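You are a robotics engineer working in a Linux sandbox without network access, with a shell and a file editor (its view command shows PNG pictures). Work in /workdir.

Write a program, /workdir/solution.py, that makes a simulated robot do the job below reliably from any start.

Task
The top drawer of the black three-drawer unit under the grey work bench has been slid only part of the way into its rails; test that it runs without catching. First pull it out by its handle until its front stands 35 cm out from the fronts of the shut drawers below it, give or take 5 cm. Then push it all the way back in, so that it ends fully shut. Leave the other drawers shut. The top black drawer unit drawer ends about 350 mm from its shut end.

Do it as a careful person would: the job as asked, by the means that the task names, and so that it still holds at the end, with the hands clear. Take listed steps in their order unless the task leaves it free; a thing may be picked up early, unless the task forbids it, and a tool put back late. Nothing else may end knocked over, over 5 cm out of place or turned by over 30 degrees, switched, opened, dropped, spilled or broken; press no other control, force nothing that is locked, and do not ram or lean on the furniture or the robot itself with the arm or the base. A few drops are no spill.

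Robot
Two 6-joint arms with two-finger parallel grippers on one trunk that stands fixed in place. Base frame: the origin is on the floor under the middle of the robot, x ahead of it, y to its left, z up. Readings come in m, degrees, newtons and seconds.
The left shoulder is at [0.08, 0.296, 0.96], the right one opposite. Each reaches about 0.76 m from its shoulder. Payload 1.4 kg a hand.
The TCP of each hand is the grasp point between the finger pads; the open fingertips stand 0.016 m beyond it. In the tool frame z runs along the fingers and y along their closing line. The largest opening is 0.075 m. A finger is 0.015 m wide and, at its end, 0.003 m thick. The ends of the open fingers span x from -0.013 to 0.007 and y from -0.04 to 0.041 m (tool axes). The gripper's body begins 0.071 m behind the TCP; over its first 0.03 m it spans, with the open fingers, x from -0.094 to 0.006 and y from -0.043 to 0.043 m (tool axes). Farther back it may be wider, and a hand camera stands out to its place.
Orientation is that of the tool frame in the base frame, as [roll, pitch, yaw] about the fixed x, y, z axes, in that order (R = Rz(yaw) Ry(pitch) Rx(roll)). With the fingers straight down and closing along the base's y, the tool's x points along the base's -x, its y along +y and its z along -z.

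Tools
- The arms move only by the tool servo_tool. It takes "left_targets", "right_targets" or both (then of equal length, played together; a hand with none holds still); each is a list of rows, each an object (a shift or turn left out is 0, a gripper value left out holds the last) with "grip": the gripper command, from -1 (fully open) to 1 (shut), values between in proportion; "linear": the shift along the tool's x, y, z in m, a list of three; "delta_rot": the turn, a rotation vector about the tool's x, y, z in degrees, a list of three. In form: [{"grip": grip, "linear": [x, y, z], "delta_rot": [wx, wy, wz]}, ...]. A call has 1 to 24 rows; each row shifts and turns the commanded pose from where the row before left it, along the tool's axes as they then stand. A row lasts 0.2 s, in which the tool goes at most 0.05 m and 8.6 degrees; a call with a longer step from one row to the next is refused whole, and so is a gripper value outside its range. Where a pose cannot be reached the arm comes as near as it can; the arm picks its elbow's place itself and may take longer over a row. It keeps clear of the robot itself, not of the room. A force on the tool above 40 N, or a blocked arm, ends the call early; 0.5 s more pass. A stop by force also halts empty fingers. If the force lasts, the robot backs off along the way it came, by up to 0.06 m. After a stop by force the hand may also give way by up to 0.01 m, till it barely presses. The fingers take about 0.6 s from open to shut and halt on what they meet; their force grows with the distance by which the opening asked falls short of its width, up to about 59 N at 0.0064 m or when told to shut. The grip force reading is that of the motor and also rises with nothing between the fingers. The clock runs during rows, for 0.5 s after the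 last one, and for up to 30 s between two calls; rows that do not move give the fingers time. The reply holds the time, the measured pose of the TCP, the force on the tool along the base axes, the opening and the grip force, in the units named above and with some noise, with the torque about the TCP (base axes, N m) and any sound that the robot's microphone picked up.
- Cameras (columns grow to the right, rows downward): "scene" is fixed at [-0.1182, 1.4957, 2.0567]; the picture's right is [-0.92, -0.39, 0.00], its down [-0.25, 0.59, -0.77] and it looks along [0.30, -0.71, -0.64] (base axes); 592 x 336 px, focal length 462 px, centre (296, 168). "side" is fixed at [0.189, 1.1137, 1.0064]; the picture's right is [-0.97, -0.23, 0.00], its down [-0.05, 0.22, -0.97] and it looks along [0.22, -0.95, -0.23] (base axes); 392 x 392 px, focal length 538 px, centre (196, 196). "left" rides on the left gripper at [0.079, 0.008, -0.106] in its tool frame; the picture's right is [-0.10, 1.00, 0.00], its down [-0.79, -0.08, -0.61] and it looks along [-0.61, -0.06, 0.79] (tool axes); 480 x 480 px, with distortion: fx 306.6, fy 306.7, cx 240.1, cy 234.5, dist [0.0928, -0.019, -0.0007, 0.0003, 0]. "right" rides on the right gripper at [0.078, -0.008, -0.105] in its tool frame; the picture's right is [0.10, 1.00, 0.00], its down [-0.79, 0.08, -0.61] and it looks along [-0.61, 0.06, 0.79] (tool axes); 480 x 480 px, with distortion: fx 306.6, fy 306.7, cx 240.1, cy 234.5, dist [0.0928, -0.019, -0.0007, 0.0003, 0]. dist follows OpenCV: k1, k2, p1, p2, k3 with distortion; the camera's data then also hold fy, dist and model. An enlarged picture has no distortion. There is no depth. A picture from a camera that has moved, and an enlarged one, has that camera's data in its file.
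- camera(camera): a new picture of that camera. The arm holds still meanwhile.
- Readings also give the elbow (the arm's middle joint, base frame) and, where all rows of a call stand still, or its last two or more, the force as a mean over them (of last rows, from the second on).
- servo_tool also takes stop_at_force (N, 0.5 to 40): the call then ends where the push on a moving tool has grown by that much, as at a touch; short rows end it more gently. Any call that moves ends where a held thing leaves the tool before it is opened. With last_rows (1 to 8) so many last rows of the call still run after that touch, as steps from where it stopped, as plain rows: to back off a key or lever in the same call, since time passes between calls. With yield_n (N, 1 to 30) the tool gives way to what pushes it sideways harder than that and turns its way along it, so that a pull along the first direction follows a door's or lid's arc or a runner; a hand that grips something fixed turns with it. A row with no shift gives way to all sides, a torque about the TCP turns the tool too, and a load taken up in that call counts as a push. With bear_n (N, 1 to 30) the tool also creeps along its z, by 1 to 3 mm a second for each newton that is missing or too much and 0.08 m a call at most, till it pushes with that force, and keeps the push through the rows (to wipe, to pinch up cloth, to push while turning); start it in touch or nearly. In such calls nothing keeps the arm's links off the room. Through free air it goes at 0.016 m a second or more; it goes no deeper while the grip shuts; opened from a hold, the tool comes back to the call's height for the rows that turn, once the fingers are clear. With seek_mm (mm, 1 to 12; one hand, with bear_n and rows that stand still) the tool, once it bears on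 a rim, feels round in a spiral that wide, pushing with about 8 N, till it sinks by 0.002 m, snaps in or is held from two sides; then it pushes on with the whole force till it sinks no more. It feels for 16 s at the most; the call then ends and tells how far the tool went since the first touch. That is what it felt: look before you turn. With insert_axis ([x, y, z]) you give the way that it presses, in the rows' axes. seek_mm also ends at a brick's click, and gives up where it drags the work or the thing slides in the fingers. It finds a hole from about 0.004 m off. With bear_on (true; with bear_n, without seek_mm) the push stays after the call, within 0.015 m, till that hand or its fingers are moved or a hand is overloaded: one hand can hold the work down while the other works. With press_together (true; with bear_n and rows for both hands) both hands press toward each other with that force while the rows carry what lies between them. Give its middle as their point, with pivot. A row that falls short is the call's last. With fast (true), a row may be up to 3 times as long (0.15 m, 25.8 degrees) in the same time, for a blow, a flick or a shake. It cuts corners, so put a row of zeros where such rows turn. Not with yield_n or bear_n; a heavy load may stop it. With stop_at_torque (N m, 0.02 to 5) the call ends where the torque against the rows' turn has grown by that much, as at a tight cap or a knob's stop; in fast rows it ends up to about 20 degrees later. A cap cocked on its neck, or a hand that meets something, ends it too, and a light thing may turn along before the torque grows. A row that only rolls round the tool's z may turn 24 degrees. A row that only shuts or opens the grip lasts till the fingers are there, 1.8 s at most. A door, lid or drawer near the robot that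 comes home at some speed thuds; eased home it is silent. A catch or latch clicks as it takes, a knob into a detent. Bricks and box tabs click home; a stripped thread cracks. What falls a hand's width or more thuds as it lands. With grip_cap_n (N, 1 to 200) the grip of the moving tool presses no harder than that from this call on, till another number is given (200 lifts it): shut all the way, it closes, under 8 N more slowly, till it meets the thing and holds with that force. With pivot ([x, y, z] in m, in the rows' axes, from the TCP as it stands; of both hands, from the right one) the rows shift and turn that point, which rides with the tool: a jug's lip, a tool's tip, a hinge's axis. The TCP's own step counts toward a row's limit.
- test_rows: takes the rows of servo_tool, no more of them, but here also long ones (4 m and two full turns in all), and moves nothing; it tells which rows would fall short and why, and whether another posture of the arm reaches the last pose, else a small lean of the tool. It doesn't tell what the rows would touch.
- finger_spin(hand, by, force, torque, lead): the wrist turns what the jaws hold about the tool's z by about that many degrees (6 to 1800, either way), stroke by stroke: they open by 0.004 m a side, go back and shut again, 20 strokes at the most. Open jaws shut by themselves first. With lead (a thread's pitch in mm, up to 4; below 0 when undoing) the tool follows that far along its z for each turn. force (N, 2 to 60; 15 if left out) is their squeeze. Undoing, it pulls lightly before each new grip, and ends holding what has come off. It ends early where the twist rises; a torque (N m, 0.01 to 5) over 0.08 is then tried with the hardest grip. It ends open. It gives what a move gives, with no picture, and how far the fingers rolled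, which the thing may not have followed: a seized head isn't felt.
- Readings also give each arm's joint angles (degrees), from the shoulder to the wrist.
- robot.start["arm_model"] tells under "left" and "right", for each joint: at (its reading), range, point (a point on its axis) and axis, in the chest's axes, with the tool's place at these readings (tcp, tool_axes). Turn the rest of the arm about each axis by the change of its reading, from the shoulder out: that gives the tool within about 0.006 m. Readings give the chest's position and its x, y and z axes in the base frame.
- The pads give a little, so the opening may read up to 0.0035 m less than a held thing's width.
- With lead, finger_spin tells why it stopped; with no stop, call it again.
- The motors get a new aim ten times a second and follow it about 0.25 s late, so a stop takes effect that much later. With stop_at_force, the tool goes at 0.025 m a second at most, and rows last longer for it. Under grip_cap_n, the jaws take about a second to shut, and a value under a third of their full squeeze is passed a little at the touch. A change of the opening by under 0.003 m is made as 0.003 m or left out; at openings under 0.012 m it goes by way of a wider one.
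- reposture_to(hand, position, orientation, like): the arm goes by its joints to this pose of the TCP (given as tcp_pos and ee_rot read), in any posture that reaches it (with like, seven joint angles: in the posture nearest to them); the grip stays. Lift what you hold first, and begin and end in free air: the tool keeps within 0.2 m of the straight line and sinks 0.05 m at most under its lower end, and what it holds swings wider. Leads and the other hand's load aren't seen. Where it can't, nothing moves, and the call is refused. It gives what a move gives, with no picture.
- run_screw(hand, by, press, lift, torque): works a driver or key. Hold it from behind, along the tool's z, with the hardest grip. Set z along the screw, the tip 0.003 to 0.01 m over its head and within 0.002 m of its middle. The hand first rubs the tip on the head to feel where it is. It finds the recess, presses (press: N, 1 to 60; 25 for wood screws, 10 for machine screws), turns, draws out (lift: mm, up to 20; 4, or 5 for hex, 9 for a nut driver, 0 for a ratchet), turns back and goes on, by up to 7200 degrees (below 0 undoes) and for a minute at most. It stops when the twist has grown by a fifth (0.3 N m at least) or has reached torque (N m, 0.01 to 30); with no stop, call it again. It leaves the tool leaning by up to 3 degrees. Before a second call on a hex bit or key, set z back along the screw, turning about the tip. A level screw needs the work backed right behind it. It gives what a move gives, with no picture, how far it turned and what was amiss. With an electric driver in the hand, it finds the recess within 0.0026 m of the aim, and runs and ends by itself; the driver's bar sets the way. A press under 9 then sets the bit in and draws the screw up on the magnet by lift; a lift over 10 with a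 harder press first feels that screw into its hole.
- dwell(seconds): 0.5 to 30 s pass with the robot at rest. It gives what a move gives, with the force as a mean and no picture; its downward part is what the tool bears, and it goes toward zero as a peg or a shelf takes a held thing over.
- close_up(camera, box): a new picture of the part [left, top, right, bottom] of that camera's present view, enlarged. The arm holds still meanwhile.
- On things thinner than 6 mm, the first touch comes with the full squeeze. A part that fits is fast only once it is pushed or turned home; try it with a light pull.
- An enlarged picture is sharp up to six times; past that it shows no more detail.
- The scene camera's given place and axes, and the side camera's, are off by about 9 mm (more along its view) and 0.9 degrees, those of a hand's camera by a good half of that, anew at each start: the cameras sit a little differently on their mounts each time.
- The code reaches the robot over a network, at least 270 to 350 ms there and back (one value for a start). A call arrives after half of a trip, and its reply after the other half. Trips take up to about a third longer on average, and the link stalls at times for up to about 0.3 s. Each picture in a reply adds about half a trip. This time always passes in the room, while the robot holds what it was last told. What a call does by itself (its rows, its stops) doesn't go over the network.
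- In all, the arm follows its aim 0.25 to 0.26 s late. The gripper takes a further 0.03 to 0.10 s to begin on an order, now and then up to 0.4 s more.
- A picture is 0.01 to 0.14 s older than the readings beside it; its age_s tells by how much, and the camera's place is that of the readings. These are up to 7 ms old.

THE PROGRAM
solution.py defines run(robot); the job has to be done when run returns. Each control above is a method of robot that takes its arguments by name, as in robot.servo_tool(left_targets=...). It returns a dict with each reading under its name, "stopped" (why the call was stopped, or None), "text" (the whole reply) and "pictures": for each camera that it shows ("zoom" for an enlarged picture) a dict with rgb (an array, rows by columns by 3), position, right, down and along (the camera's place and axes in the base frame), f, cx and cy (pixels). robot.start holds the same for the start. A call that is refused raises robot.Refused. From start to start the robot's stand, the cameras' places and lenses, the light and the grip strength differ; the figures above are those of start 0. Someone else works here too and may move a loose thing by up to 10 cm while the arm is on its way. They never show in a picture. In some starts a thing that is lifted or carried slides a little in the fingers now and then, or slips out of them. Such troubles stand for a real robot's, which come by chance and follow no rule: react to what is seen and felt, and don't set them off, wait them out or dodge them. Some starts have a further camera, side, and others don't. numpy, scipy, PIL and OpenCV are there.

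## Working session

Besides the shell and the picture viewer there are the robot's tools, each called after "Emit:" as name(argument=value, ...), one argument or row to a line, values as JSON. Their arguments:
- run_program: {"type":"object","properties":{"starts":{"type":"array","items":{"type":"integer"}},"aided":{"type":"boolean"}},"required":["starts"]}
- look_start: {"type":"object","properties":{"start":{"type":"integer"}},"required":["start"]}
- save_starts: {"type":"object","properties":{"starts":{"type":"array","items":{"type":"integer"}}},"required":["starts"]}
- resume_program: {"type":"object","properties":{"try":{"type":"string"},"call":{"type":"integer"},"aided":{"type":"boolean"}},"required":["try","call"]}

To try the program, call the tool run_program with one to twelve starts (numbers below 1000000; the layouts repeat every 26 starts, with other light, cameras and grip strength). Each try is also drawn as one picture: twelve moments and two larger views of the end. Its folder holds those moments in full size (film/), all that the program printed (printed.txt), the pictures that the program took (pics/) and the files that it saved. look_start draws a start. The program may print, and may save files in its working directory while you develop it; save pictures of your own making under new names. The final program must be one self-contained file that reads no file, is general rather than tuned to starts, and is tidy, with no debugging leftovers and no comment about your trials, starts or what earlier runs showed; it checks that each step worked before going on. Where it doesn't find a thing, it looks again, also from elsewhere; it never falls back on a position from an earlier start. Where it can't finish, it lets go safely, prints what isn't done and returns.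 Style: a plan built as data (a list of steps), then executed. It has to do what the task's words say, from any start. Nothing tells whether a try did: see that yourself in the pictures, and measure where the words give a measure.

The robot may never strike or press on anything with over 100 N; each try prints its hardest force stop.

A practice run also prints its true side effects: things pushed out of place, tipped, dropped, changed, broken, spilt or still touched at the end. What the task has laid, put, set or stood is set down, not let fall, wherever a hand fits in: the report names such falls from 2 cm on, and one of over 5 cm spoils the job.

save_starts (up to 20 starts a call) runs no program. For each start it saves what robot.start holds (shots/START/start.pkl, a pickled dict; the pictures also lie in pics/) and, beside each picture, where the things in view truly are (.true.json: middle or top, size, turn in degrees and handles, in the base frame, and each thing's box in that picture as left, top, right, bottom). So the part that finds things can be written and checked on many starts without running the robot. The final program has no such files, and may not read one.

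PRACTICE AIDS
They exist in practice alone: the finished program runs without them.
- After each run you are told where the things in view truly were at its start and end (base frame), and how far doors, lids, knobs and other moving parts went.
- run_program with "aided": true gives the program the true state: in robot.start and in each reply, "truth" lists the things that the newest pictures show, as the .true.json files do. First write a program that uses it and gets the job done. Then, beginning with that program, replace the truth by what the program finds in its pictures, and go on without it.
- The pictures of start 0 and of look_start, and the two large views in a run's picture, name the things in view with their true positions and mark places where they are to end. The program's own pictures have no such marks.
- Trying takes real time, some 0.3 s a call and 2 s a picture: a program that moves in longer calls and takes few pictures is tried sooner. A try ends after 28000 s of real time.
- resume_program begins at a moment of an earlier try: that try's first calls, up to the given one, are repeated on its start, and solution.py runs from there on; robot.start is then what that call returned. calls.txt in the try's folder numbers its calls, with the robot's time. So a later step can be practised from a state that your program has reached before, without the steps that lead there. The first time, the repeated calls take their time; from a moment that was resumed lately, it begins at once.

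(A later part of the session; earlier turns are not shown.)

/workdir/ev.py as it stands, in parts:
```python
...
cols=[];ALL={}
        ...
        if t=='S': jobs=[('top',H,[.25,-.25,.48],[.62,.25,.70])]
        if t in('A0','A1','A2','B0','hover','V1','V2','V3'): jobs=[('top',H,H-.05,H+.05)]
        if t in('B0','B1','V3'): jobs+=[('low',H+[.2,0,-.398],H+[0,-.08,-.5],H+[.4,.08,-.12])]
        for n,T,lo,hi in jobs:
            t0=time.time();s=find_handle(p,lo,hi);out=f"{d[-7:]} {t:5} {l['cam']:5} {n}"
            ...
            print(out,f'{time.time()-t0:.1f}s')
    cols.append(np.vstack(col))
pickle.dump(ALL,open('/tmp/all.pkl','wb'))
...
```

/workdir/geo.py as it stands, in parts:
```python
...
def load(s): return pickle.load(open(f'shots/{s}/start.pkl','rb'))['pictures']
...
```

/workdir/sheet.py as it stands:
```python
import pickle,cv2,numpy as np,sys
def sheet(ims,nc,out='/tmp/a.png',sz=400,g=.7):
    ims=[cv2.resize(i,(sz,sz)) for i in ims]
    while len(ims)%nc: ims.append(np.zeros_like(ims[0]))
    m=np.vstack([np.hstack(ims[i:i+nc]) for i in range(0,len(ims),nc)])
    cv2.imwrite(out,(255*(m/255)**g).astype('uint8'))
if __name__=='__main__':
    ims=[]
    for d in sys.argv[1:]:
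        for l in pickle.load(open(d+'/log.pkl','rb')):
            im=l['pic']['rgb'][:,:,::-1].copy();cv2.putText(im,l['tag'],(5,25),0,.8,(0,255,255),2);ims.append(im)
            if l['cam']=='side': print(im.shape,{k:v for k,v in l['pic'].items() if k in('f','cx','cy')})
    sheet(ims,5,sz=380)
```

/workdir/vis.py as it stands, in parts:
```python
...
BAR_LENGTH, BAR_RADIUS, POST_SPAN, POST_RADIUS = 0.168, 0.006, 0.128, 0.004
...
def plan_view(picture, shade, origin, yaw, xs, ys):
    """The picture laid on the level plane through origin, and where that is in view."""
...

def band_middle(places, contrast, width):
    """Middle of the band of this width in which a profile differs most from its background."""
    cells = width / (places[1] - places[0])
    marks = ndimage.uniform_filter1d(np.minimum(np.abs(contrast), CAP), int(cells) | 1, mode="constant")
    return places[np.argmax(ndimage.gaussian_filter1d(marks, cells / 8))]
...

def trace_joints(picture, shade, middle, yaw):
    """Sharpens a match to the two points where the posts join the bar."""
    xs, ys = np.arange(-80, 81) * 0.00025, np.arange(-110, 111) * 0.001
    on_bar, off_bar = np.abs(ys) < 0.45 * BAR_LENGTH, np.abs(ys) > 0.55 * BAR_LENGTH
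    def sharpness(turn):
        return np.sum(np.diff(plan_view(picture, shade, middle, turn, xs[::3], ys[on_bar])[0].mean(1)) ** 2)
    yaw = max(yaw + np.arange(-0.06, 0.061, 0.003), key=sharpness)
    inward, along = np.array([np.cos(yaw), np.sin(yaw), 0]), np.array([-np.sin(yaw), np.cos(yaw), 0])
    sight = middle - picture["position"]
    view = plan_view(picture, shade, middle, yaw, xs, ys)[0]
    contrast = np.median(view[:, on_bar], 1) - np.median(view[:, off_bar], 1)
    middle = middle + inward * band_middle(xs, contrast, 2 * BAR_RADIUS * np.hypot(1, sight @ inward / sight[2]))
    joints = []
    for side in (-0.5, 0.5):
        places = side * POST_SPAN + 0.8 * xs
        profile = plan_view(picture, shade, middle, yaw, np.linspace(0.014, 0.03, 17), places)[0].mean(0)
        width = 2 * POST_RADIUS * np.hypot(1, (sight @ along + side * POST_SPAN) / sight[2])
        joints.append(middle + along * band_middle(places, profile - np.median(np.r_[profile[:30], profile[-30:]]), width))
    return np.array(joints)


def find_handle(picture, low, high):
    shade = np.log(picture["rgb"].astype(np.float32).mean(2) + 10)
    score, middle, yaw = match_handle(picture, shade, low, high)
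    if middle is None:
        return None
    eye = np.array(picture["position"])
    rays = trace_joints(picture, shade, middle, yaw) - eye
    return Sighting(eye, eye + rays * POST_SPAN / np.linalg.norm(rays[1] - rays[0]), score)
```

View /tmp/a.png

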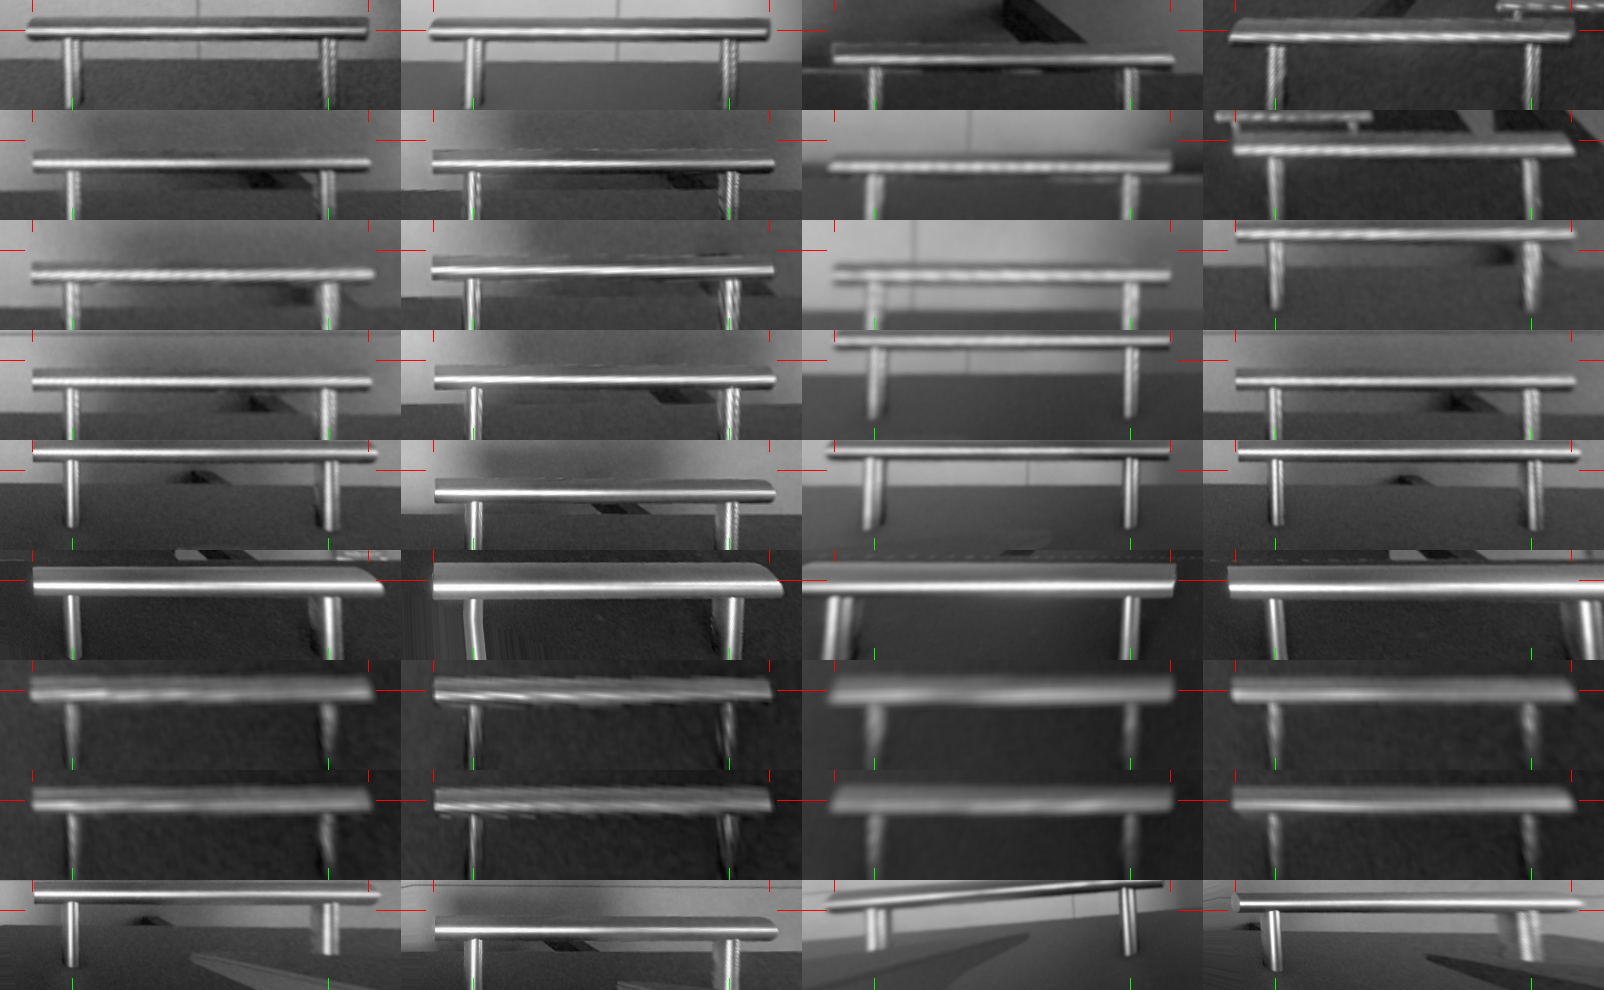

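```bash
cd /workdir && grep -h "out of reach" runs/*/printed.txt | cut -c1-700 | tail -3; echo; for d in runs/008*; do echo $d; grep -E "^(pull|push|home|relax|OPEN|open|back|loose|regrip)" $d/printed.txt | cut -c1-175 | sed -e 's/  */ /g' | awk 'NR<=30'; done | head -120; cat shots/0/pics/*left.true.json | head -40
```

```text
look2 10.8 p [ 0.2893 -0.1032  0.6514] err [ 9. 17. 91.] [0.1 0.  0.1] F [-0.8, -1.1, 2.7] w 0.0 39.1 [ 57.  52.   0. 132. -19. 111. -36.] None {'right hand out of reach, approached as far as the arm can': "row 1 (row 1: the arm would meet the robot's body; short by 0.016 m and 0.0 degrees)"}
check 62.7 p [ 0.3381 -0.0969  0.6641] err [-4.  3. 44.] [-4.6  3.6 -0.2] F [0.9, 1.9, -2.2] w 0.0 38.7 [ 57.  57.   0. 128. -28. 126. -42.] None {'right hand out of reach, approached as far as the arm can': "row 7 (row 7: the arm would meet the robot's body; short by 0.005 m and 0.0 degrees)", 'stops so far': '2, the hardest at 40 N'}
pull dip 78 40.4 p [0.2604 0.034  0.5909] err [27.  0. -0.] [-0.2 -1.2  0.5] F [6.0, 0.1, -4.5] w 0.0117 55.2 [ 62.  66.   0. 109.  -2. 102. -28.] None {'left hand out of reach, approached as far as the arm can': "row 1 (row 1: the arm would meet the robot's body; short by 0.005 m and 5.0 degrees)"}

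runs/008_start1
pull dip 71 31.8 p [ 0.3264 -0.0454 0.5904] err [14. 3. 0.] [ 2.1 -2.4 -3. ] F [6.3, 2.1, -0.7] w 0.0118 51.7 [ 55. 68. 0. 107. -9. 107. -34.] None {}
pull dip 74 35.0 p [ 0.2814 -0.0455 0.5901] err [19. -0. -0.] [ 1.3 -4.5 -3.3] F [6.3, -0.2, -0.5] w 0.0118 51.7 [ 61. 67. 0. 112. -9. 107. -27.] None {}
pull dip 90 40.7 p [ 0.2426 -0.0455 0.592 ] err [31. 0. 2.] [-0.1 -8. -3.1] F [4.2, -1.7, -0.1] w 0.0118 52.3 [ 61. 65. 0. 111. 1. 97. -26.] None {}
pull dip 104 48.3 p [ 0.2003 -0.0457 0.5944] err [27. -0. 2.] [-1.1 -7.1 -2.8] F [5.0, -1.6, 1.8] w 0.0118 52.0 [ 62. 66. 0. 108. 10. 84. -26.] None {}
OPEN loaded 0.35509999999999997 0.3486
relax 51.4 p [ 0.2023 -0.0461 0.5944] err [ 2. -0. 0.] [-0.8 -0.5 -3. ] F [2.0, 4.1, 0.3] w 0.0118 51.9 [ 61. 65. 0. 109. 10. 85. -26.] None {}
OPEN relaxed 0.35309999999999997
loose 52.7 p [ 0.2003 -0.0468 0.5948] err [ 0. -1. 0.] [-0.6 -0.6 -2.1] F [-1.1, 0.5, -0.3] w 0.0245 0.0 [ 62. 65. 0. 110. 9. 85. -26.] None {}
OPEN loose 0.35509999999999997
regrip 53.9 p [ 0.2042 -0.0467 0.5944] err [ 4. -1. 0.] [-0.7 -1.8 -2.2] F [0.8, -0.2, 0.1] w 0.0119 52.2 [ 62. 65. 0. 109. 8. 86. -26.] None {}
OPEN regrip 0.3512 0.3462
push dip 80 59.0 p [ 0.2227 -0.0479 0.5933] err [-28. -1. -1.] [ 0.2 6.8 -3.3] F [-3.7, 4.0, 1.0] w 0.0118 51.9 [ 62. 64. 0. 112. 2. 93. -24.] None {}
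push dip 65 62.2 p [ 0.2801 -0.0483 0.5913] err [-20. -0. -2.] [ 1.3 4.8 -3.4] F [-4.0, -0.3, 4.9] w 0.0119 51.6 [ 61. 66. 0. 113. -9. 107. -27.] None {}
push dip 67 65.5 p [ 0.3361 -0.0486 0.5912] err [-14. -0. -0.] [ 1.6 2.2 -3.2] F [-5.0, -2.2, 3.1] w 0.0118 52.3 [ 53. 68. 0. 106. -7. 106. -35.] None {}
push dip 62 68.7 p [ 0.3817 -0.0493 0.5907] err [-19. -1. -0.] [ 1.1 3.7 -3.4] F [-5.7, -1.5, 4.8] w 0.0119 51.8 [ 49. 71. 0. 99. -6. 108. -40.] None {}
push dip 50 72.0 p [ 0.4376 -0.0499 0.5894] err [-13. -1. -1.] [ 1.7 1.9 -3.6] F [-7.7, -1.5, 9.1] w 0.0118 51.5 [ 47. 77. 0. 95. -19. 118. -46.] None {}
push dip 38 75.2 p [ 0.4918 -0.0509 0.5886] err [-8. -1. -1.] [ 2.4 0.9 -3.3] F [-6.6, -1.8, 5.6] w 0.0119 52.1 [ 44. 84. 0. 87. -32. 123. -54.] None {}
push dip 35 77.3 p [ 0.5109 -0.0512 0.5881] err [-8. -0. -1.] [ 2.8 0.7 -3.1] F [-6.3, -1.2, 6.0] w 0.0118 52.3 [ 43. 87. 0. 84. -36. 124. -57.] None {}
home 80.0 p [ 0.5233 -0.0511 0.5882] err [-8. -0. -0.] [ 2.8 0. -3.2] F [-7.5, -2.0, 5.1] w 0.0118 52.5 [ 42. 88. 0. 80. -35. 124. -58.] None {}
home 82.7 p [ 0.536 -0.0514 0.5885] err [-7. -1. -0.] [ 2.8 0. -3.2] F [-7.7, -3.1, 5.3] w 0.0118 52.2 [ 41. 90. 0. 77. -33. 123. -59.] None {}
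home 85.4 p [ 0.5549 -0.049 0.5889] err [0. 2. 0.] [ 3.9 -0.1 -1.7] F [-7.3, -4.4, 5.8] w 0.0118 51.9 [ 39. 91. 0. 73. -32. 120. -61.] None {'heard': 'click'}
home 88.0 p [ 0.557 -0.0516 0.5883] err [-10. -1. -0.] [ 2.5 -0.2 -3.5] F [-15.5, -5.6, 10.2] w 0.0118 52.2 [ 39. 92. 0. 71. -30. 122. -60.] None {}
home 91.0 p [ 0.5567 -0.0514 0.5885] err [-22. -1. -0.] [ 1.3 -0.3 -6.4] F [1.8, 1.9, 1.0] w 0.0118 51.9 [ 40. 93. 0. 67. -25. 126. -58.] stopped in row 9 (right hand):
OPEN home -0.0012999999999999678
open 92.3 p [ 0.556 -0.0514 0.5872] err [-1. 0. -1.] [-0.6 0.3 1. ] F [0.7, 2.3, -1.3] w 0.0337 0.0 [ 40. 93. 0. 68. -26. 125. -60.] None {}
back 94.6 p [ 0.4754 -0.0569 0.6388] err [-0. -5. -8.] [-1.4 1.7 1.6] F [1.5, 1.0, -2.3] w 0.0337 0.0 [ 46. 75. 0. 98. -33. 129. -54.] None {}
runs/008_start10
pull dip 73 30.8 p [ 0.3271 -0.0459 0.5925] err [15. 1. 0.] [ 0.1 -2.6 1.2] F [3.5, -0.7, -3.9] w 0.0118 59.9 [ 55. 68. 0. 107. -7. 106. -38.] None {}
pull dip 75 33.8 p [ 0.2796 -0.0463 0.593 ] err [18. -0. 0.] [-0.4 -4. 1.1] F [5.0, 0.4, -4.5] w 0.0118 59.8 [ 61. 66. 0. 112. -8. 107. -31.] None {}
pull dip 90 39.2 p [ 0.2445 -0.0478 0.5948] err [32. -2. 2.] [-1.2 -8.3 1.2] F [6.3, 1.7, -2.3] w 0.0118 60.2 [ 62. 65. 0. 111. 1. 98. -29.] None {}
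pull dip 100 44.9 p [ 0.211 -0.0482 0.5964] err [32. -0. 2.] [-1.1 -7.9 1.1] F [4.3, -2.3, 3.1] w 0.0118 60.3 [ 62. 64. 0. 110. 8. 88. -29.] None {}
OPEN loaded 0.3529 0.3519
relax 47.9 p [ 0.214 -0.0482 0.5958] err [ 3. 0. -1.] [-0.4 -0.8 0.6] F [0.5, 2.7, 0.0] w 0.0118 59.7 [ 62. 64. 0. 111. 6. 89. -29.] None {}
OPEN relaxed 0.3499
loose 49.1 p [ 0.2124 -0.0493 0.596 ] err [ 1. -1. -0.] [-0.7 -0.3 0.5] F [-0.1, 0.5, -0.9] w 0.0247 0.2 [ 62. 64. 0. 111. 6. 88. -29.] None {}
OPEN loose 0.35150000000000003
regrip 50.4 p [ 0.2137 -0.0488 0.5959] err [ 3. -1. -1.] [-0.5 -0.6 0.5] F [1.1, 1.7, -0.6] w 0.0118 59.9 [ 62. 64. 0. 111. 6. 89. -29.] None {}
OPEN regrip 0.3502 0.3522
push dip 75 54.6 p [ 0.2412 -0.0491 0.5952] err [-20. -0. -1.] [0.3 7.1 0.7] F [-1.1, 1.2, 0.9] w 0.0118 60.3 [ 62. 64. 0. 114. -2. 97. -29.] None {'the right forearm 
push dip 65 57.7 p [ 0.2902 -0.0495 0.5936] err [-21. -0. -2.] [-0.2 5.6 1.1] F [-6.3, -1.2, 5.7] w 0.0118 59.6 [ 59. 66. 0. 112. -9. 107. -33.] None {'the right fore
push dip 66 60.8 p [ 0.3443 -0.0493 0.5932] err [-17. 0. -0.] [-0.2 3.6 1. ] F [-6.2, -2.6, 6.9] w 0.0118 60.1 [ 52. 68. 0. 104. -5. 106. -40.] None {}
push dip 61 64.0 p [ 0.3927 -0.0489 0.5922] err [-18. 0. -1.] [-0.7 4.5 0.9] F [-6.6, -2.8, 9.1] w 0.0118 60.3 [ 48. 72. 0. 98. -6. 108. -45.] None {}
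push dip 49 67.3 p [ 0.4464 -0.0482 0.5896] err [-15. 1. -3.] [-0.9 3.8 0.9] F [-8.7, -3.5, 7.4] w 0.0118 59.8 [ 46. 77. 0. 94. -19. 116. -52.] None {}
push dip 36 70.5 p [ 0.5011 -0.0472 0.5865] err [-10. 1. -3.] [-1.3 2.2 0.7] F [-8.2, -3.5, 11.0] w 0.0118 59.9 [ 44. 86. 0. 85. -33. 123. -60.] None {}
push dip 34 72.5 p [ 0.5215 -0.047 0.5861] err [-7. 0. -0.] [-1.6 1.7 0.2] F [-7.3, -2.0, 6.6] w 0.0118 59.6 [ 43. 90. 0. 79. -34. 124. -63.] None {}
home 75.2 p [ 0.5324 -0.0469 0.5858] err [-8. 0. -1.] [-1.6 1.4 0.1] F [-8.0, -2.3, 5.5] w 0.0118 60.0 [ 42. 91. 0. 77. -33. 124. -64.] None {}
home 77.9 p [ 0.5457 -0.0467 0.586 ] err [-7. 1. -1.] [-1.6 1.2 0.1] F [-7.0, -1.9, 5.1] w 0.0118 60.0 [ 41. 92. 0. 73. -32. 123. -65.] None {}
home 80.5 p [ 0.5627 -0.0466 0.5857] err [-2. 1. -1.] [-0.9 1.1 0.8] F [-5.1, -3.8, 5.7] w 0.0118 59.9 [ 39. 93. 0. 69. -30. 121. -66.] None {'heard': 'click'}
home 82.3 p [ 0.5631 -0.046 0.5861] err [-14. 1. -0.] [-1.1 1.1 0.7] F [-1.2, -1.7, 0.7] w 0.0118 60.2 [ 39. 94. 0. 68. -30. 121. -66.] stopped in row 5 (right hand
OPEN home 0.0007999999999999674
open 83.8 p [ 0.5643 -0.0448 0.5878] err [1. 1. 2.] [ 0.5 -0.7 0. ] F [0.5, 1.1, -1.0] w 0.0336 0.0 [ 39. 94. 0. 68. -31. 121. -66.] None {}
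back 86.1 p [ 0.479 -0.0498 0.6354] err [-3. -4. -9.] [ 0.4 -0.2 -0.5] F [4.2, 2.7, -7.3] w 0.0336 0.2 [ 46. 77. 0. 99. -40. 127. -60.] None {}
runs/008_start14
pull dip 72 31.1 p [0.3768 0.0355 0.5919] err [15. -3. 0.] [-1.6 -2. 0.4] F [5.8, -1.4, -3.6] w 0.0116 57.7 [ 50. 71. 0. 96. -2. 104. -42.] None {}
pull dip 74 34.3 p [0.3278 0.0347 0.5913] err [16. -1. -1.] [-0.8 -3.1 0.7] F [4.0, -1.1, -4.6] w 0.0116 58.6 [ 55. 69. 0. 103. -4. 105. -36.] None {}
pull dip 75 37.4 p [0.2768 0.0342 0.5908] err [15. -1. -1.] [-0.5 -3.2 0.7] F [5.7, -1.0, -4.2] w 0.0116 57.6 [ 62. 67. 0. 109. -5. 106. -29.] None {}
pull dip 81 40.5 p [0.2634 0.0341 0.5903] err [21. -0. -0.] [-0.3 -5.4 0.6] F [4.8, 0.6, -4.8] w 0.0118 57.9 [ 62. 67. 0. 109. -2. 102. -28.] None {}
pull dip 83 43.0 p [0.2581 0.0341 0.5901] err [21. 0. -0.] [ 0. -5.6 0.5] F [4.2, 1.3, -4.3] w 0.0118 58.3 [ 62. 66. 0. 108. -1. 101. -28.] None {}
OPEN loaded 0.3514 0.3445
relax 45.7 p [0.2604 0.0347 0.5902] err [2. 1. 0.] [ 0. -0.6 0.6] F [0.6, -2.1, -0.9] w 0.0118 58.4 [ 62. 67. 0. 108. -1. 101. -28.] None {}
OPEN relaxed 0.34909999999999997
loose 47.0 p [0.2601 0.0351 0.5901] err [2. 1. 0.] [ 0.1 -0.5 0.6] F [1.4, -0.5, -2.3] w 0.0246 0.0 [ 62. 67. 0. 109. -1. 101. -28.] None {}
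OPEN loose 0.3494
regrip 48.3 p [0.2603 0.035 0.5902] err [2. 1. 0.] [ 0.1 -0.7 0.6] F [0.8, 0.3, -0.9] w 0.0118 57.6 [ 62. 67. 0. 109. -1. 101. -28.] None {}
OPEN regrip 0.3492 0.3446
push dip 73 52.0 p [0.2849 0.0379 0.5901] err [-23. 3. -0.] [0.2 4.6 0.9] F [-6.0, 1.9, 4.6] w 0.0116 57.5 [ 58. 67. 0. 106. 0. 101. -31.] None {}
push dip 67 55.2 p [0.336 0.0388 0.5902] err [-22. 1. 0.] [0.1 4.6 1. ] F [-6.7, 1.3, 8.1] w 0.0116 58.0 [ 54. 69. 0. 101. -1. 105. -37.] None {}
push dip 67 58.5 p [0.3865 0.0397 0.5908] err [-22. 1. 1.] [0.3 3.7 1. ] F [-7.2, 0.5, 5.0] w 0.0116 57.4 [ 48. 72. 0. 92. 3. 104. -42.] None {}
push dip 62 61.7 p [0.4384 0.0402 0.5914] err [-20. 1. 1.] [0.2 3.6 1.3] F [-5.9, 0.7, 5.2] w 0.0115 58.0 [ 45. 76. 0. 85. 2. 108. -47.] None {}
push dip 49 64.9 p [0.495 0.0408 0.5925] err [-13. 1. 1.] [-0.2 2. 1.8] F [-5.6, 0.3, 6.3] w 0.0113 58.0 [ 43. 81. 0. 80. -11. 116. -52.] None {}
push dip 37 68.1 p [0.5492 0.0421 0.5937] err [-9. 1. 1.] [-0.9 0.7 2.1] F [-8.3, 3.6, 7.6] w 0.0112 57.9 [ 40. 90. 0. 71. -24. 122. -60.] None {}
push dip 35 69.9 p [0.5642 0.0423 0.5938] err [-9. 0. 0.] [-0.9 0.9 2.1] F [-9.7, 3.3, 7.3] w 0.0111 58.1 [ 39. 92. 0. 67. -25. 122. -62.] None {}
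home 72.6 p [0.5765 0.0425 0.5944] err [-9. 0. 1.] [-0.9 0.4 2.1] F [-8.6, 4.0, 5.5] w 0.0111 58.5 [ 38. 94. 0. 63. -23. 121. -63.] None {}
home 75.2 p [0.5898 0.0424 0.5944] err [-8. 0. 1.] [-0.9 0.4 2.1] F [-9.2, 3.9, 6.4] w 0.0111 57.4 [ 38. 95. 0. 58. -21. 121. -64.] None {}
home 77.9 p [0.6082 0.0412 0.5944] err [-1. -1. 1.] [-1.8 0.2 0.9] F [-5.1, 4.8, 4.6] w 0.0111 57.9 [ 36. 98. 0. 52. -19. 118. -65.] None {}
home 79.5 p [0.6103 0.0412 0.5946] err [-11. -1. 1.] [-1.7 0.3 1.2] F [0.6, -1.5, -1.3] w 0.0111 58.0 [ 36. 99. 0. 50. -17. 119. -65.] stopped in row 4 (left hand): t
OPEN home -0.0007999999999999674
open 80.8 p [0.6099 0.0415 0.5941] err [-0. 0. -1.] [ 0.1 0.1 -0. ] F [3.4, -2.7, -2.5] w 0.0342 0.0 [ 36. 99. 0. 50. -17. 119. -65.] None {}
back 83.1 p [0.5275 0.0459 0.6449] err [-2. 5. -8.] [ 0.7 1. -0.2] F [3.5, -1.9, -4.7] w 0.0342 0.1 [ 42. 77. 0. 89. -31. 122. -61.] None {}
runs/008_start17
pull dip 72 31.0 p [ 0.4252 -0.0452 0.5921] err [13. 4. 1.] [ 1.3 -1.9 -0.3] F [5.0, 1.0, 0.9] w 0.0115 56.9 [ 36. 69. 0. 108. -29. 80. -55.] None {}
pull dip 74 33.9 p [ 0.3766 -0.0435 0.592 ] err [15. 2. -0.] [ 0.8 -3.2 -0.5] F [4.3, 0.3, -2.5] w 0.0115 56.7 [ 41. 67. 0. 117. -35. 83. -51.] None {}
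pull dip 75 36.9 p [ 0.3281 -0.0421 0.5916] err [16. 1. -0.] [ 0.3 -3.4 -0.7] F [5.4, 0.2, -2.1] w 0.0115 57.0 [ 47. 66. 0. 125. -41. 85. -46.] None {}
pull dip 75 38.8 p [ 0.3067 -0.0414 0.5916] err [14. 1. 0.] [ 0.4 -3.2 -0.7] F [4.6, -1.3, -1.7] w 0.0115 57.0 [ 50. 66. 0. 128. -44. 86. -43.] None {}
OPEN loaded 0.3537 0.345
relax 41.0 p [ 0.3078 -0.043 0.5912] err [ 1. -2. -0.] [ 0.1 -0.2 -0.7] F [1.6, 1.1, 0.5] w 0.0115 57.3 [ 49. 66. 0. 128. -44. 87. -43.] None {}
OPEN relaxed 0.35259999999999997
loose 42.1 p [ 0.3078 -0.0428 0.5913] err [ 1. -1. -0.] [ 0. -0.3 -0.6] F [0.5, -0.8, 0.9] w 0.0244 0.1 [ 49. 66. 0. 128. -44. 87. -43.] None {}
OPEN loose 0.35259999999999997
regrip 43.4 p [ 0.3077 -0.0425 0.5914] err [ 1. -1. -0.] [ 0. -0.4 -0.6] F [0.9, -0.1, -0.2] w 0.0115 57.0 [ 50. 66. 0. 128. -44. 87. -43.] None {}
OPEN regrip 0.3527 0.345
push dip 72 47.0 p [ 0.3411 -0.0462 0.5902] err [-16. -4. -1.] [-0.7 2.6 0. ] F [-7.7, -3.1, 7.6] w 0.0115 57.2 [ 44. 65. 0. 121. -33. 82. -48.] None {}
push dip 69 50.1 p [ 0.3908 -0.0476 0.59 ] err [-16. -1. -0.] [-0.7 4.1 -0.1] F [-5.3, -3.3, 9.3] w 0.0115 57.1 [ 38. 67. 0. 112. -27. 81. -53.] None {}
push dip 68 53.3 p [ 0.4401 -0.0491 0.59 ] err [-17. -1. 0.] [-0.3 4.1 -0.1] F [-8.8, -3.3, 12.1] w 0.0115 57.0 [ 34. 70. 0. 102. -20. 79. -57.] None {}
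push dip 61 56.5 p [ 0.4951 -0.05 0.5915] err [-12. -1. 2.] [-0.4 3.2 -0.4] F [-4.6, -2.9, 9.3] w 0.0112 57.5 [ 32. 74. 0. 95. -23. 82. -62.] None {}
push dip 49 59.5 p [ 0.5522 -0.0501 0.5937] err [-4. -0. 2.] [-0.2 1.9 -0.6] F [-10.1, -5.8, 13.1] w 0.0112 56.9 [ 30. 81. 0. 87. -33. 86. -67.] None {}
push dip 36 62.6 p [ 0.6071 -0.0514 0.5975] err [ 0. -1. 4.] [-0.1 0.5 -1. ] F [-5.5, -2.9, 7.1] w 0.0112 57.1 [ 28. 90. 0. 76. -43. 89. -73.] None {}
home 65.2 p [ 0.6193 -0.0517 0.5979] err [ 1. -2. 4.] [-0.1 0. -1.2] F [-6.7, -3.5, 7.1] w 0.0112 56.9 [ 28. 91. 0. 71. -40. 89. -74.] None {}
home 67.8 p [ 0.6323 -0.0528 0.5978] err [ 2. -3. 4.] [-0.3 0.1 -1.3] F [-8.3, -3.9, 7.2] w 0.0112 57.0 [ 27. 93. 0. 67. -37. 89. -74.] None {}
home 70.4 p [ 0.6454 -0.0527 0.5977] err [ 3. -3. 4.] [-0.3 -0. -1.4] F [-9.7, -4.9, 8.5] w 0.0112 56.8 [ 26. 95. 0. 61. -34. 88. -74.] None {}
home 73.0 p [ 0.6584 -0.0518 0.5991] err [ 4. -2. 5.] [-0.1 -0.3 -1.1] F [-7.8, -3.0, 5.1] w 0.0112 56.9 [ 26. 97. 0. 56. -30. 87. -75.] None {}
home 75.7 p [ 0.6684 -0.0495 0.6001] err [2. 1. 6.] [-0.2 -0.2 -1. ] F [-0.5, -0.8, 1.4] w 0.0112 57.2 [ 25. 99. 0. 50. -27. 87. -75.] stopped in row 9 (right hand): the
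OPEN home -0.008000000000000007
open 76.9 p [ 0.6685 -0.0492 0.6005] err [0. 0. 0.] [ 0. -0.1 0.1] F [-1.6, -0.7, 1.6] w 0.0342 0.1 [ 25. 99. 0. 50. -27. 87. -75.] None {}
back 79.1 p [ 0.5844 -0.0543 0.6492] err [ -3. -5. -10.] [-0.4 0.8 0.5] F [4.0, 0.9, -4.6] w 0.0342 0.1 [ 29. 77. 0. 92. -46. 90. -73.] None {}
runs/008_start3
pull dip 71 32.1 p [0.4252 0.0356 0.5918] err [13. -3. 1.] [-2.4 -1.5 2.4] F [7.2, -4.2, -4.1] w 0.0119 58.5 [ 37. 70. 0. 107. -30. 82. -52.] None {}
pull dip 73 35.3 p [0.3788 0.0348 0.5919] err [17. -1. 0.] [-1.9 -3. 2.5] F [3.6, -1.4, -6.6] w 0.0119 57.9 [ 42. 68. 0. 116. -36. 84. -48.] None {}
pull dip 75 38.3 p [0.3313 0.0349 0.5915] err [19. 0. -0.] [-1.5 -3.2 2.7] F [6.1, -0.8, -4.2] w 0.0119 57.9 [ 47. 66. 0. 123. -41. 86. -43.] None {}
pull dip 75 40.4 p [0.3079 0.0343 0.5915] err [20. -1. 0.] [-1.2 -3.2 2.8] F [6.4, 1.3, -1.6] w 0.0119 57.9 [ 50. 66. 0. 127. -44. 88. -40.] None {}
OPEN loaded 0.3516 0.3453
relax 42.6 p [0.3096 0.035 0.5916] err [2. 1. 0.] [-1.1 -0.2 3. ] F [-2.0, 1.2, -1.1] w 0.0119 58.2 [ 50. 66. 0. 127. -44. 88. -40.] None {}
OPEN relaxed 0.34990000000000004
loose 43.9 p [0.3087 0.037 0.5906] err [ 1. 3. -1.] [-0.1 -0.4 1. ] F [-1.2, 1.1, -1.1] w 0.0248 0.1 [ 50. 66. 0. 126. -43. 88. -42.] None {}
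OPEN loose 0.35080000000000006
regrip 45.2 p [0.3099 0.0366 0.5907] err [ 2. 2. -1.] [-0. -0.3 2.1] F [0.7, 1.1, 0.1] w 0.0119 58.0 [ 50. 66. 0. 126. -43. 88. -41.] None {}
OPEN regrip 0.3496 0.3454
push dip 72 49.1 p [0.3456 0.0397 0.5899] err [-12. 3. -1.] [-0.5 3.2 2.7] F [-5.5, 1.8, 3.8] w 0.0119 58.3 [ 44. 66. 0. 119. -33. 82. -45.] None {}
push dip 69 52.3 p [0.3896 0.041 0.5896] err [-18. 1. -0.] [-0.4 5.4 2.8] F [-6.7, 1.2, 8.5] w 0.0119 58.2 [ 39. 67. 0. 111. -27. 81. -49.] None {}
{"time_s": 0.0, "things": [{"name": "top black drawer unit drawer", "centre": [0.714, 0.02, 0.571], "handles": [[0.462, 0.02, 0.588]], "moves": "slides", "axis": [-1.0, 0.0, 0.0], "now": 0.2, "shut_open": [0.0, 0.485], "box": [-9, 137, 272, 362]}, {"name": "masking tape", "centre": [0.678, -0.03, 0.565], "size": [0.112, 0.112, 0.025], "yaw": -90.0, "tilt": 0, "foot_top_z": [0.553, 0.578], "box": [63, 258, 123, 310]}]}
```

```bash
cd /workdir && grep -h "forearm" runs/*/printed.txt | sed -e 's/  */ /g' | cut -c1-600; echo; grep -h "stopped in row" runs/008*/printed.txt | sed -e 's/.*stopped in/stopped in/' | cut -c1-520; python3 -c "
import pickle
L=pickle.load(open('runs/008_start10/log.pkl','rb'));print(L[-1]['read']['text'])"; cat runs/008_start7/calls.txt | tail -5 | cut -c1-600
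```

```text
push dip 75 54.6 p [ 0.2412 -0.0491 0.5952] err [-20. -0. -1.] [0.3 7.1 0.7] F [-1.1, 1.2, 0.9] w 0.0118 60.3 [ 62. 64. 0. 114. -2. 97. -29.] None {'the right forearm leant on something, up to 8 N': ''}
push dip 65 57.7 p [ 0.2902 -0.0495 0.5936] err [-21. -0. -2.] [-0.2 5.6 1.1] F [-6.3, -1.2, 5.7] w 0.0118 59.6 [ 59. 66. 0. 112. -9. 107. -33.] None {'the right forearm leant on something, up to 7 N': ''}

stopped in row 9 (right hand)': "the force on the tool changed by as much as was asked; the commanded pose now lies on the row's line, as far along as the tool got"}
stopped in row 5 (right hand)': "the force on the tool changed by as much as was asked; the commanded pose now lies on the row's line, as far along as the tool got"}
stopped in row 4 (left hand)': "the force on the tool changed by as much as was asked; the commanded pose now lies on the row's line, as far along as the tool got"}
stopped in row 9 (right hand)': "the force on the tool changed by as much as was asked; the commanded pose now lies on the row's line, as far along as the tool got"}
stopped in row 6 (left hand)': "the force on the tool changed by as much as was asked; the commanded pose now lies on the row's line, as far along as the tool got"}
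stopped in row 3 (right hand)': 'the force on the tool passed its limit at 46 N (the readings are from after the stop); the commanded pose is now the measured one'}
stopped in row 7 (left hand)': "the force on the tool changed by as much as was asked; the commanded pose now lies on the row's line, as far along as the tool got"}
clock: 87.7
left_tcp_pos: [0.3287, 0.3292, 0.9184]
left_ee_rot: [179.7, 0.1, -179.8]
left_force: [0.8, -0.3, -0.4]
left_wrist_torque: [-0.01, -0.02, -0.01]
left_grip_width: 0.0
left_grip_force: 46.2
left_joint angles: [-5.2, 10.7, 0.0, 107.0, 62.2, 90.3, -5.0]
left_elbow: [0.1289, 0.3058, 1.2191]
right_tcp_pos: [0.4194, -0.0655, 0.6265]
right_ee_rot: [-146.5, -9.8, -97.3]
right_force: [-0.9, -1.1, -1.9]
right_wrist_torque: [-0.01, -0.08, 0.02]
right_grip_width: 0.0
right_grip_force: 45.6
right_joint angles: [48.5, 71.5, 0.0, 91.1, 4.2, 122.4, -41.0]
right_elbow: [0.239, -0.0969, 1.044]
right joints allow a turn about the tool's z of: [160.0, -70.0]
chest position: [-0.0, -0.0001, 0.96]
chest axes: [[1.0, 0.0, 0.0], [0.0, 1.0, 0.0], [0.0, 0.0, 1.0]]
30 37.0 s test_rows
31 37.3 s test_rows
32 39.1 s servo_tool
33 39.4 s test_rows
34 40.4 s servo_tool
```

```bash
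cd /workdir && python3 - <<'EOF'
s=open('vis.py').read()
a=s.index('def band_middle');b=s.index('def find_handle')
s=s[:a]+'''def trace_joints(picture, shade, middle, yaw):
    """Sharpens a match to the two points where the posts join the bar."""
    across = np.linspace(-0.008, 0.008, 65)

    def bar_profile(turn):
        return plan_view(picture, shade, middle, turn, across, np.linspace(-0.45, 0.45, 150) * BAR_LENGTH)[0].mean(1)

    def brightest(profile):
        return across[np.argmax(ndimage.gaussian_filter1d(profile, 8))]

    yaw = max(yaw + np.linspace(-0.06, 0.06, 41), key=lambda turn: np.sum(np.diff(bar_profile(turn)) ** 2))
    inward, along = np.array([np.cos(yaw), np.sin(yaw), 0]), np.array([-np.sin(yaw), np.cos(yaw), 0])
    middle = middle + inward * brightest(bar_profile(yaw))
    joints = []
    for post in (-POST_SPAN / 2, POST_SPAN / 2):
        view, _ = plan_view(picture, shade, middle, yaw, np.linspace(0.014, 0.03, 17), post + across)
        joints.append(middle + along * (post + brightest(view.mean(0))))
    return np.array(joints)


'''+s[b:]
open('vis.py','w').write(s)
s=open('ev.py').read()
s=s.replace("('A0','A1','A2','B0','hover','V1','V2','V3')","('A1','A2','V1','V2','V3')").replace("        for n,T,lo,hi in jobs:","""        if t=='check':
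            C=H+[.2,0,0];jobs=[('top',C,C-[.1,.05,.05],C+.05),('mid',C+[0,0,-.172],C+[-.06,-.06,-.28],C+[.06,.06,-.1]),('low',C+[0,0,-.398],C+[-.06,-.06,-.5],C+[.06,.06,-.3])]
        for n,T,lo,hi in jobs:""").replace("    cols.append(np.vstack(col))","    col+=[np.zeros((110,401,3),'uint8')]*(9-len(col));cols.append(np.vstack(col))")
open('ev.py','w').write(s)
EOF
python3 ev.py runs/008_start* runs/007_start* | grep -v " S  "; python3 ev.py runs/008_start{1,10,14,17} >/dev/null
```

```text
_start1 A1    right top 0.71 [-6.4  6.2 12.4] yaw -4.3 0.1s
_start1 A2    right top 0.66 [-6.3  3.5 11.5] yaw -4.1 0.1s
_start1 B0    right low 0.71 [-13.6   7.1  -1.4] yaw -5.2 0.3s
_start1 B1    right low 0.72 [-13.0   5.1  -3.9] yaw -5.5 0.3s
_start1 check right top 0.61 [-12.8   1.5  14.3] yaw -7.7 0.2s
_start1 check right mid 0.75 [-8.1 10.4 16.2] yaw -5.0 0.1s
_start1 check right low 0.66 [-5.4 25.3  6.8] yaw -4.1 0.1s
start10 A1    right top 0.75 [ 5.8 -9.4  6.8] yaw 1.4 0.1s
start10 A2    right top 0.73 [ 5.9 -4.3  5.7] yaw 1.4 0.1s
start10 B0    right low 0.73 [  2.0 -11.9  -8.4] yaw 1.7 0.3s
start10 B1    right low 0.71 [  2.3 -10.8  -7.9] yaw 1.9 0.3s
start10 check right top 0.54 [ 6.1  1.6  2.9] yaw 3.6 0.2s
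start10 check right mid 0.69 [ 0.9 -4.5  3.1] yaw 1.9 0.1s
start10 check right low 0.68 [ -3.5 -12.5 -10.5] yaw 1.4 0.1s
start14 A1    left  top 0.65 [ -1.9 -16.2  13.3] yaw 1.0 0.1s
start14 A2    left  top 0.67 [  5.1 -13.5  12.2] yaw 1.0 0.1s
start14 B0    left  low 0.74 [  3.5 -27.6   5.2] yaw 1.4 0.3s
start14 B1    left  low 0.73 [ -0.4 -26.3   7.1] yaw 1.7 0.3s
start14 check left  top 0.62 [-15.2 -11.9  19.2] yaw 3.3 0.2s
start14 check left  mid 0.74 [ -3.0 -19.4  18.5] yaw 1.7 0.1s
start14 check left  low 0.61 [  7.9 -27.1   5.7] yaw 1.0 0.1s
start17 A1    right top 0.71 [-7.3 22.4 16.1] yaw -0.9 0.1s
start17 A2    right top 0.64 [-8.0 14.2 14.4] yaw -0.5 0.1s
start17 B0    right low 0.73 [-10.4  45.9   8.8] yaw -1.9 0.3s
start17 B1    right low 0.71 [-12.0  41.7   9.4] yaw -2.6 0.3s
start17 check right top 0.63 [-16.3  15.8  21.1] yaw -4.0 0.2s
start17 check right mid 0.74 [-6.9 25.9 24.3] yaw -1.5 0.1s
start17 check right low 0.69 [  3.1  42.7  12.4] yaw -0.3 0.1s
_start3 A1    left  top 0.67 [ 6.8 -4.9  8.4] yaw 3.6 0.1s
_start3 A2    left  top 0.68 [13.2 -4.9  7.5] yaw 3.6 0.1s
_start3 B0    left  low 0.74 [ 7.7 -5.0  6.4] yaw 3.6 0.3s
_start3 B1    left  low 0.74 [ 8.3 -4.6  1.6] yaw 4.1 0.3s
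_start3 check left  top 0.64 [-6.2 -0.5 16.0] yaw 5.2 0.2s
_start3 check left  mid 0.73 [ 5.4 -8.4 15.0] yaw 4.1 0.1s
_start3 check left  low 0.65 [ 14.6 -16.5   3.6] yaw 3.6 0.1s
_start5 A1    right top 0.71 [-2.1 19.4 17.2] yaw -3.3 0.1s
_start5 A2    right top 0.60 [-5.9 12.4 15.7] yaw -3.1 0.1s
_start5 B0    right low 0.74 [-0.6 30.7 16.2] yaw -4.3 0.3s
_start5 B1    right low 0.74 [-2.6 27.7 13.2] yaw -4.8 0.3s
_start7 A1    left  top 0.67 [ -6.9 -19.3  12.1] yaw 1.0 0.1s
_start7 A2    left  top 0.67 [  2.9 -14.9  12.1] yaw 1.0 0.1s
_start7 B0    left  low 0.72 [-13.1 -32.7  -1.8] yaw 1.7 0.3s
_start7 B1    left  low 0.74 [-14.2 -31.0  -2.1] yaw 1.7 0.3s
_start9 A1    left  top 0.68 [ -6.6 -10.5  14.0] yaw 2.1 0.1s
_start9 A2    left  top 0.67 [ 3.8 -7.2 15.4] yaw 2.1 0.1s
_start9 B0    left  low 0.73 [-15.5 -17.4   2.4] yaw 2.4 0.3s
_start9 B1    left  low 0.71 [-14.0 -16.5  -1.6] yaw 2.6 0.3s
_start9 check left  top 0.63 [-12.3  -4.6  18.1] yaw 3.9 0.2s
_start9 check left  mid 0.73 [ -9.3 -14.4  16.9] yaw 2.2 0.1s
_start9 check left  low 0.66 [ -8.1 -24.8   2.7] yaw 1.7 0.1s
start12 V1    left  top 0.46 [ 15.3 -18.2   7.0] yaw -1.4 0.1s
start12 V2    left  top 0.69 [  2.4 -19.4  11.2] yaw -0.5 0.2s
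start12 V3    left  top 0.69 [ -2.1 -18.0  11.1] yaw -0.2 0.2s
start12 V3    left  low 0.74 [ 23.4 -28.9  11.5] yaw -0.9 0.3s
start12 check left  top 0.43 [ -3.3 -20.5  21.1] yaw -0.2 0.2s
start12 check left  mid 0.74 [ 11.5 -19.5  21.4] yaw -0.7 0.1s
start12 check left  low 0.72 [ 28.6 -20.2   6.6] yaw -0.5 0.1s
start13 V1    right top 0.64 [  1.1  26.5   4.8] yaw -2.4 0.1s
start13 V2    right top 0.73 [-8.9 15.9  8.4] yaw -4.1 0.1s
start13 V3    right top 0.69 [-12.2  13.2   8.5] yaw -4.5 0.2s
start13 V3    right low 0.76 [  2.0  25.4   4.9] yaw -4.3 0.3s
start13 check right top 0.45 [-18.6  11.0  16.8] yaw -7.2 0.2s
start13 check right mid 0.77 [-3.0 21.0 17.8] yaw -4.5 0.1s
start13 check right low 0.73 [  9.4  33.3   6.0] yaw -3.6 0.1s
_start2 V1    right top 0.42 [ -1.7   7.5 -15.7] yaw -1.4 0.1s
_start2 V2    right top 0.75 [-0.8 -7.2  4.3] yaw -1.9 0.1s
_start2 V3    right top 0.76 [-0.8 -6.7  4.4] yaw -1.9 0.2s
_start2 V3    right low 0.23 [  57.2   24.3 -119.4] yaw -1.9 0.3s
_start2 check right top 0.45 [-5.2 -5.5  5.1] yaw -2.4 0.2s
_start2 check right mid 0.77 [-5.6 -2.8  5.9] yaw -1.9 0.1s
_start2 check right low 0.74 [-7.3  1.6 -8.6] yaw -1.7 0.1s
_start7 V1    left  top 0.44 [ -4.7 -19.4  16.9] yaw -0.0 0.1s
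_start7 V2    left  top 0.71 [-11.3 -14.5  14.8] yaw 1.9 0.1s
_start7 V3    left  top 0.67 [-13.1 -11.0  15.0] yaw 3.1 0.2s
_start7 V3    left  low 0.72 [-11.5 -32.6   2.6] yaw 1.7 0.3s
_start7 check left  top 0.62 [-49.8  -9.1  19.1] yaw 4.5 0.2s
_start7 check left  mid 0.72 [ -8.5 -18.7  20.1] yaw 2.1 0.1s
_start7 check left  low 0.71 [ -3.6 -30.0   6.1] yaw 1.2 0.1s
```

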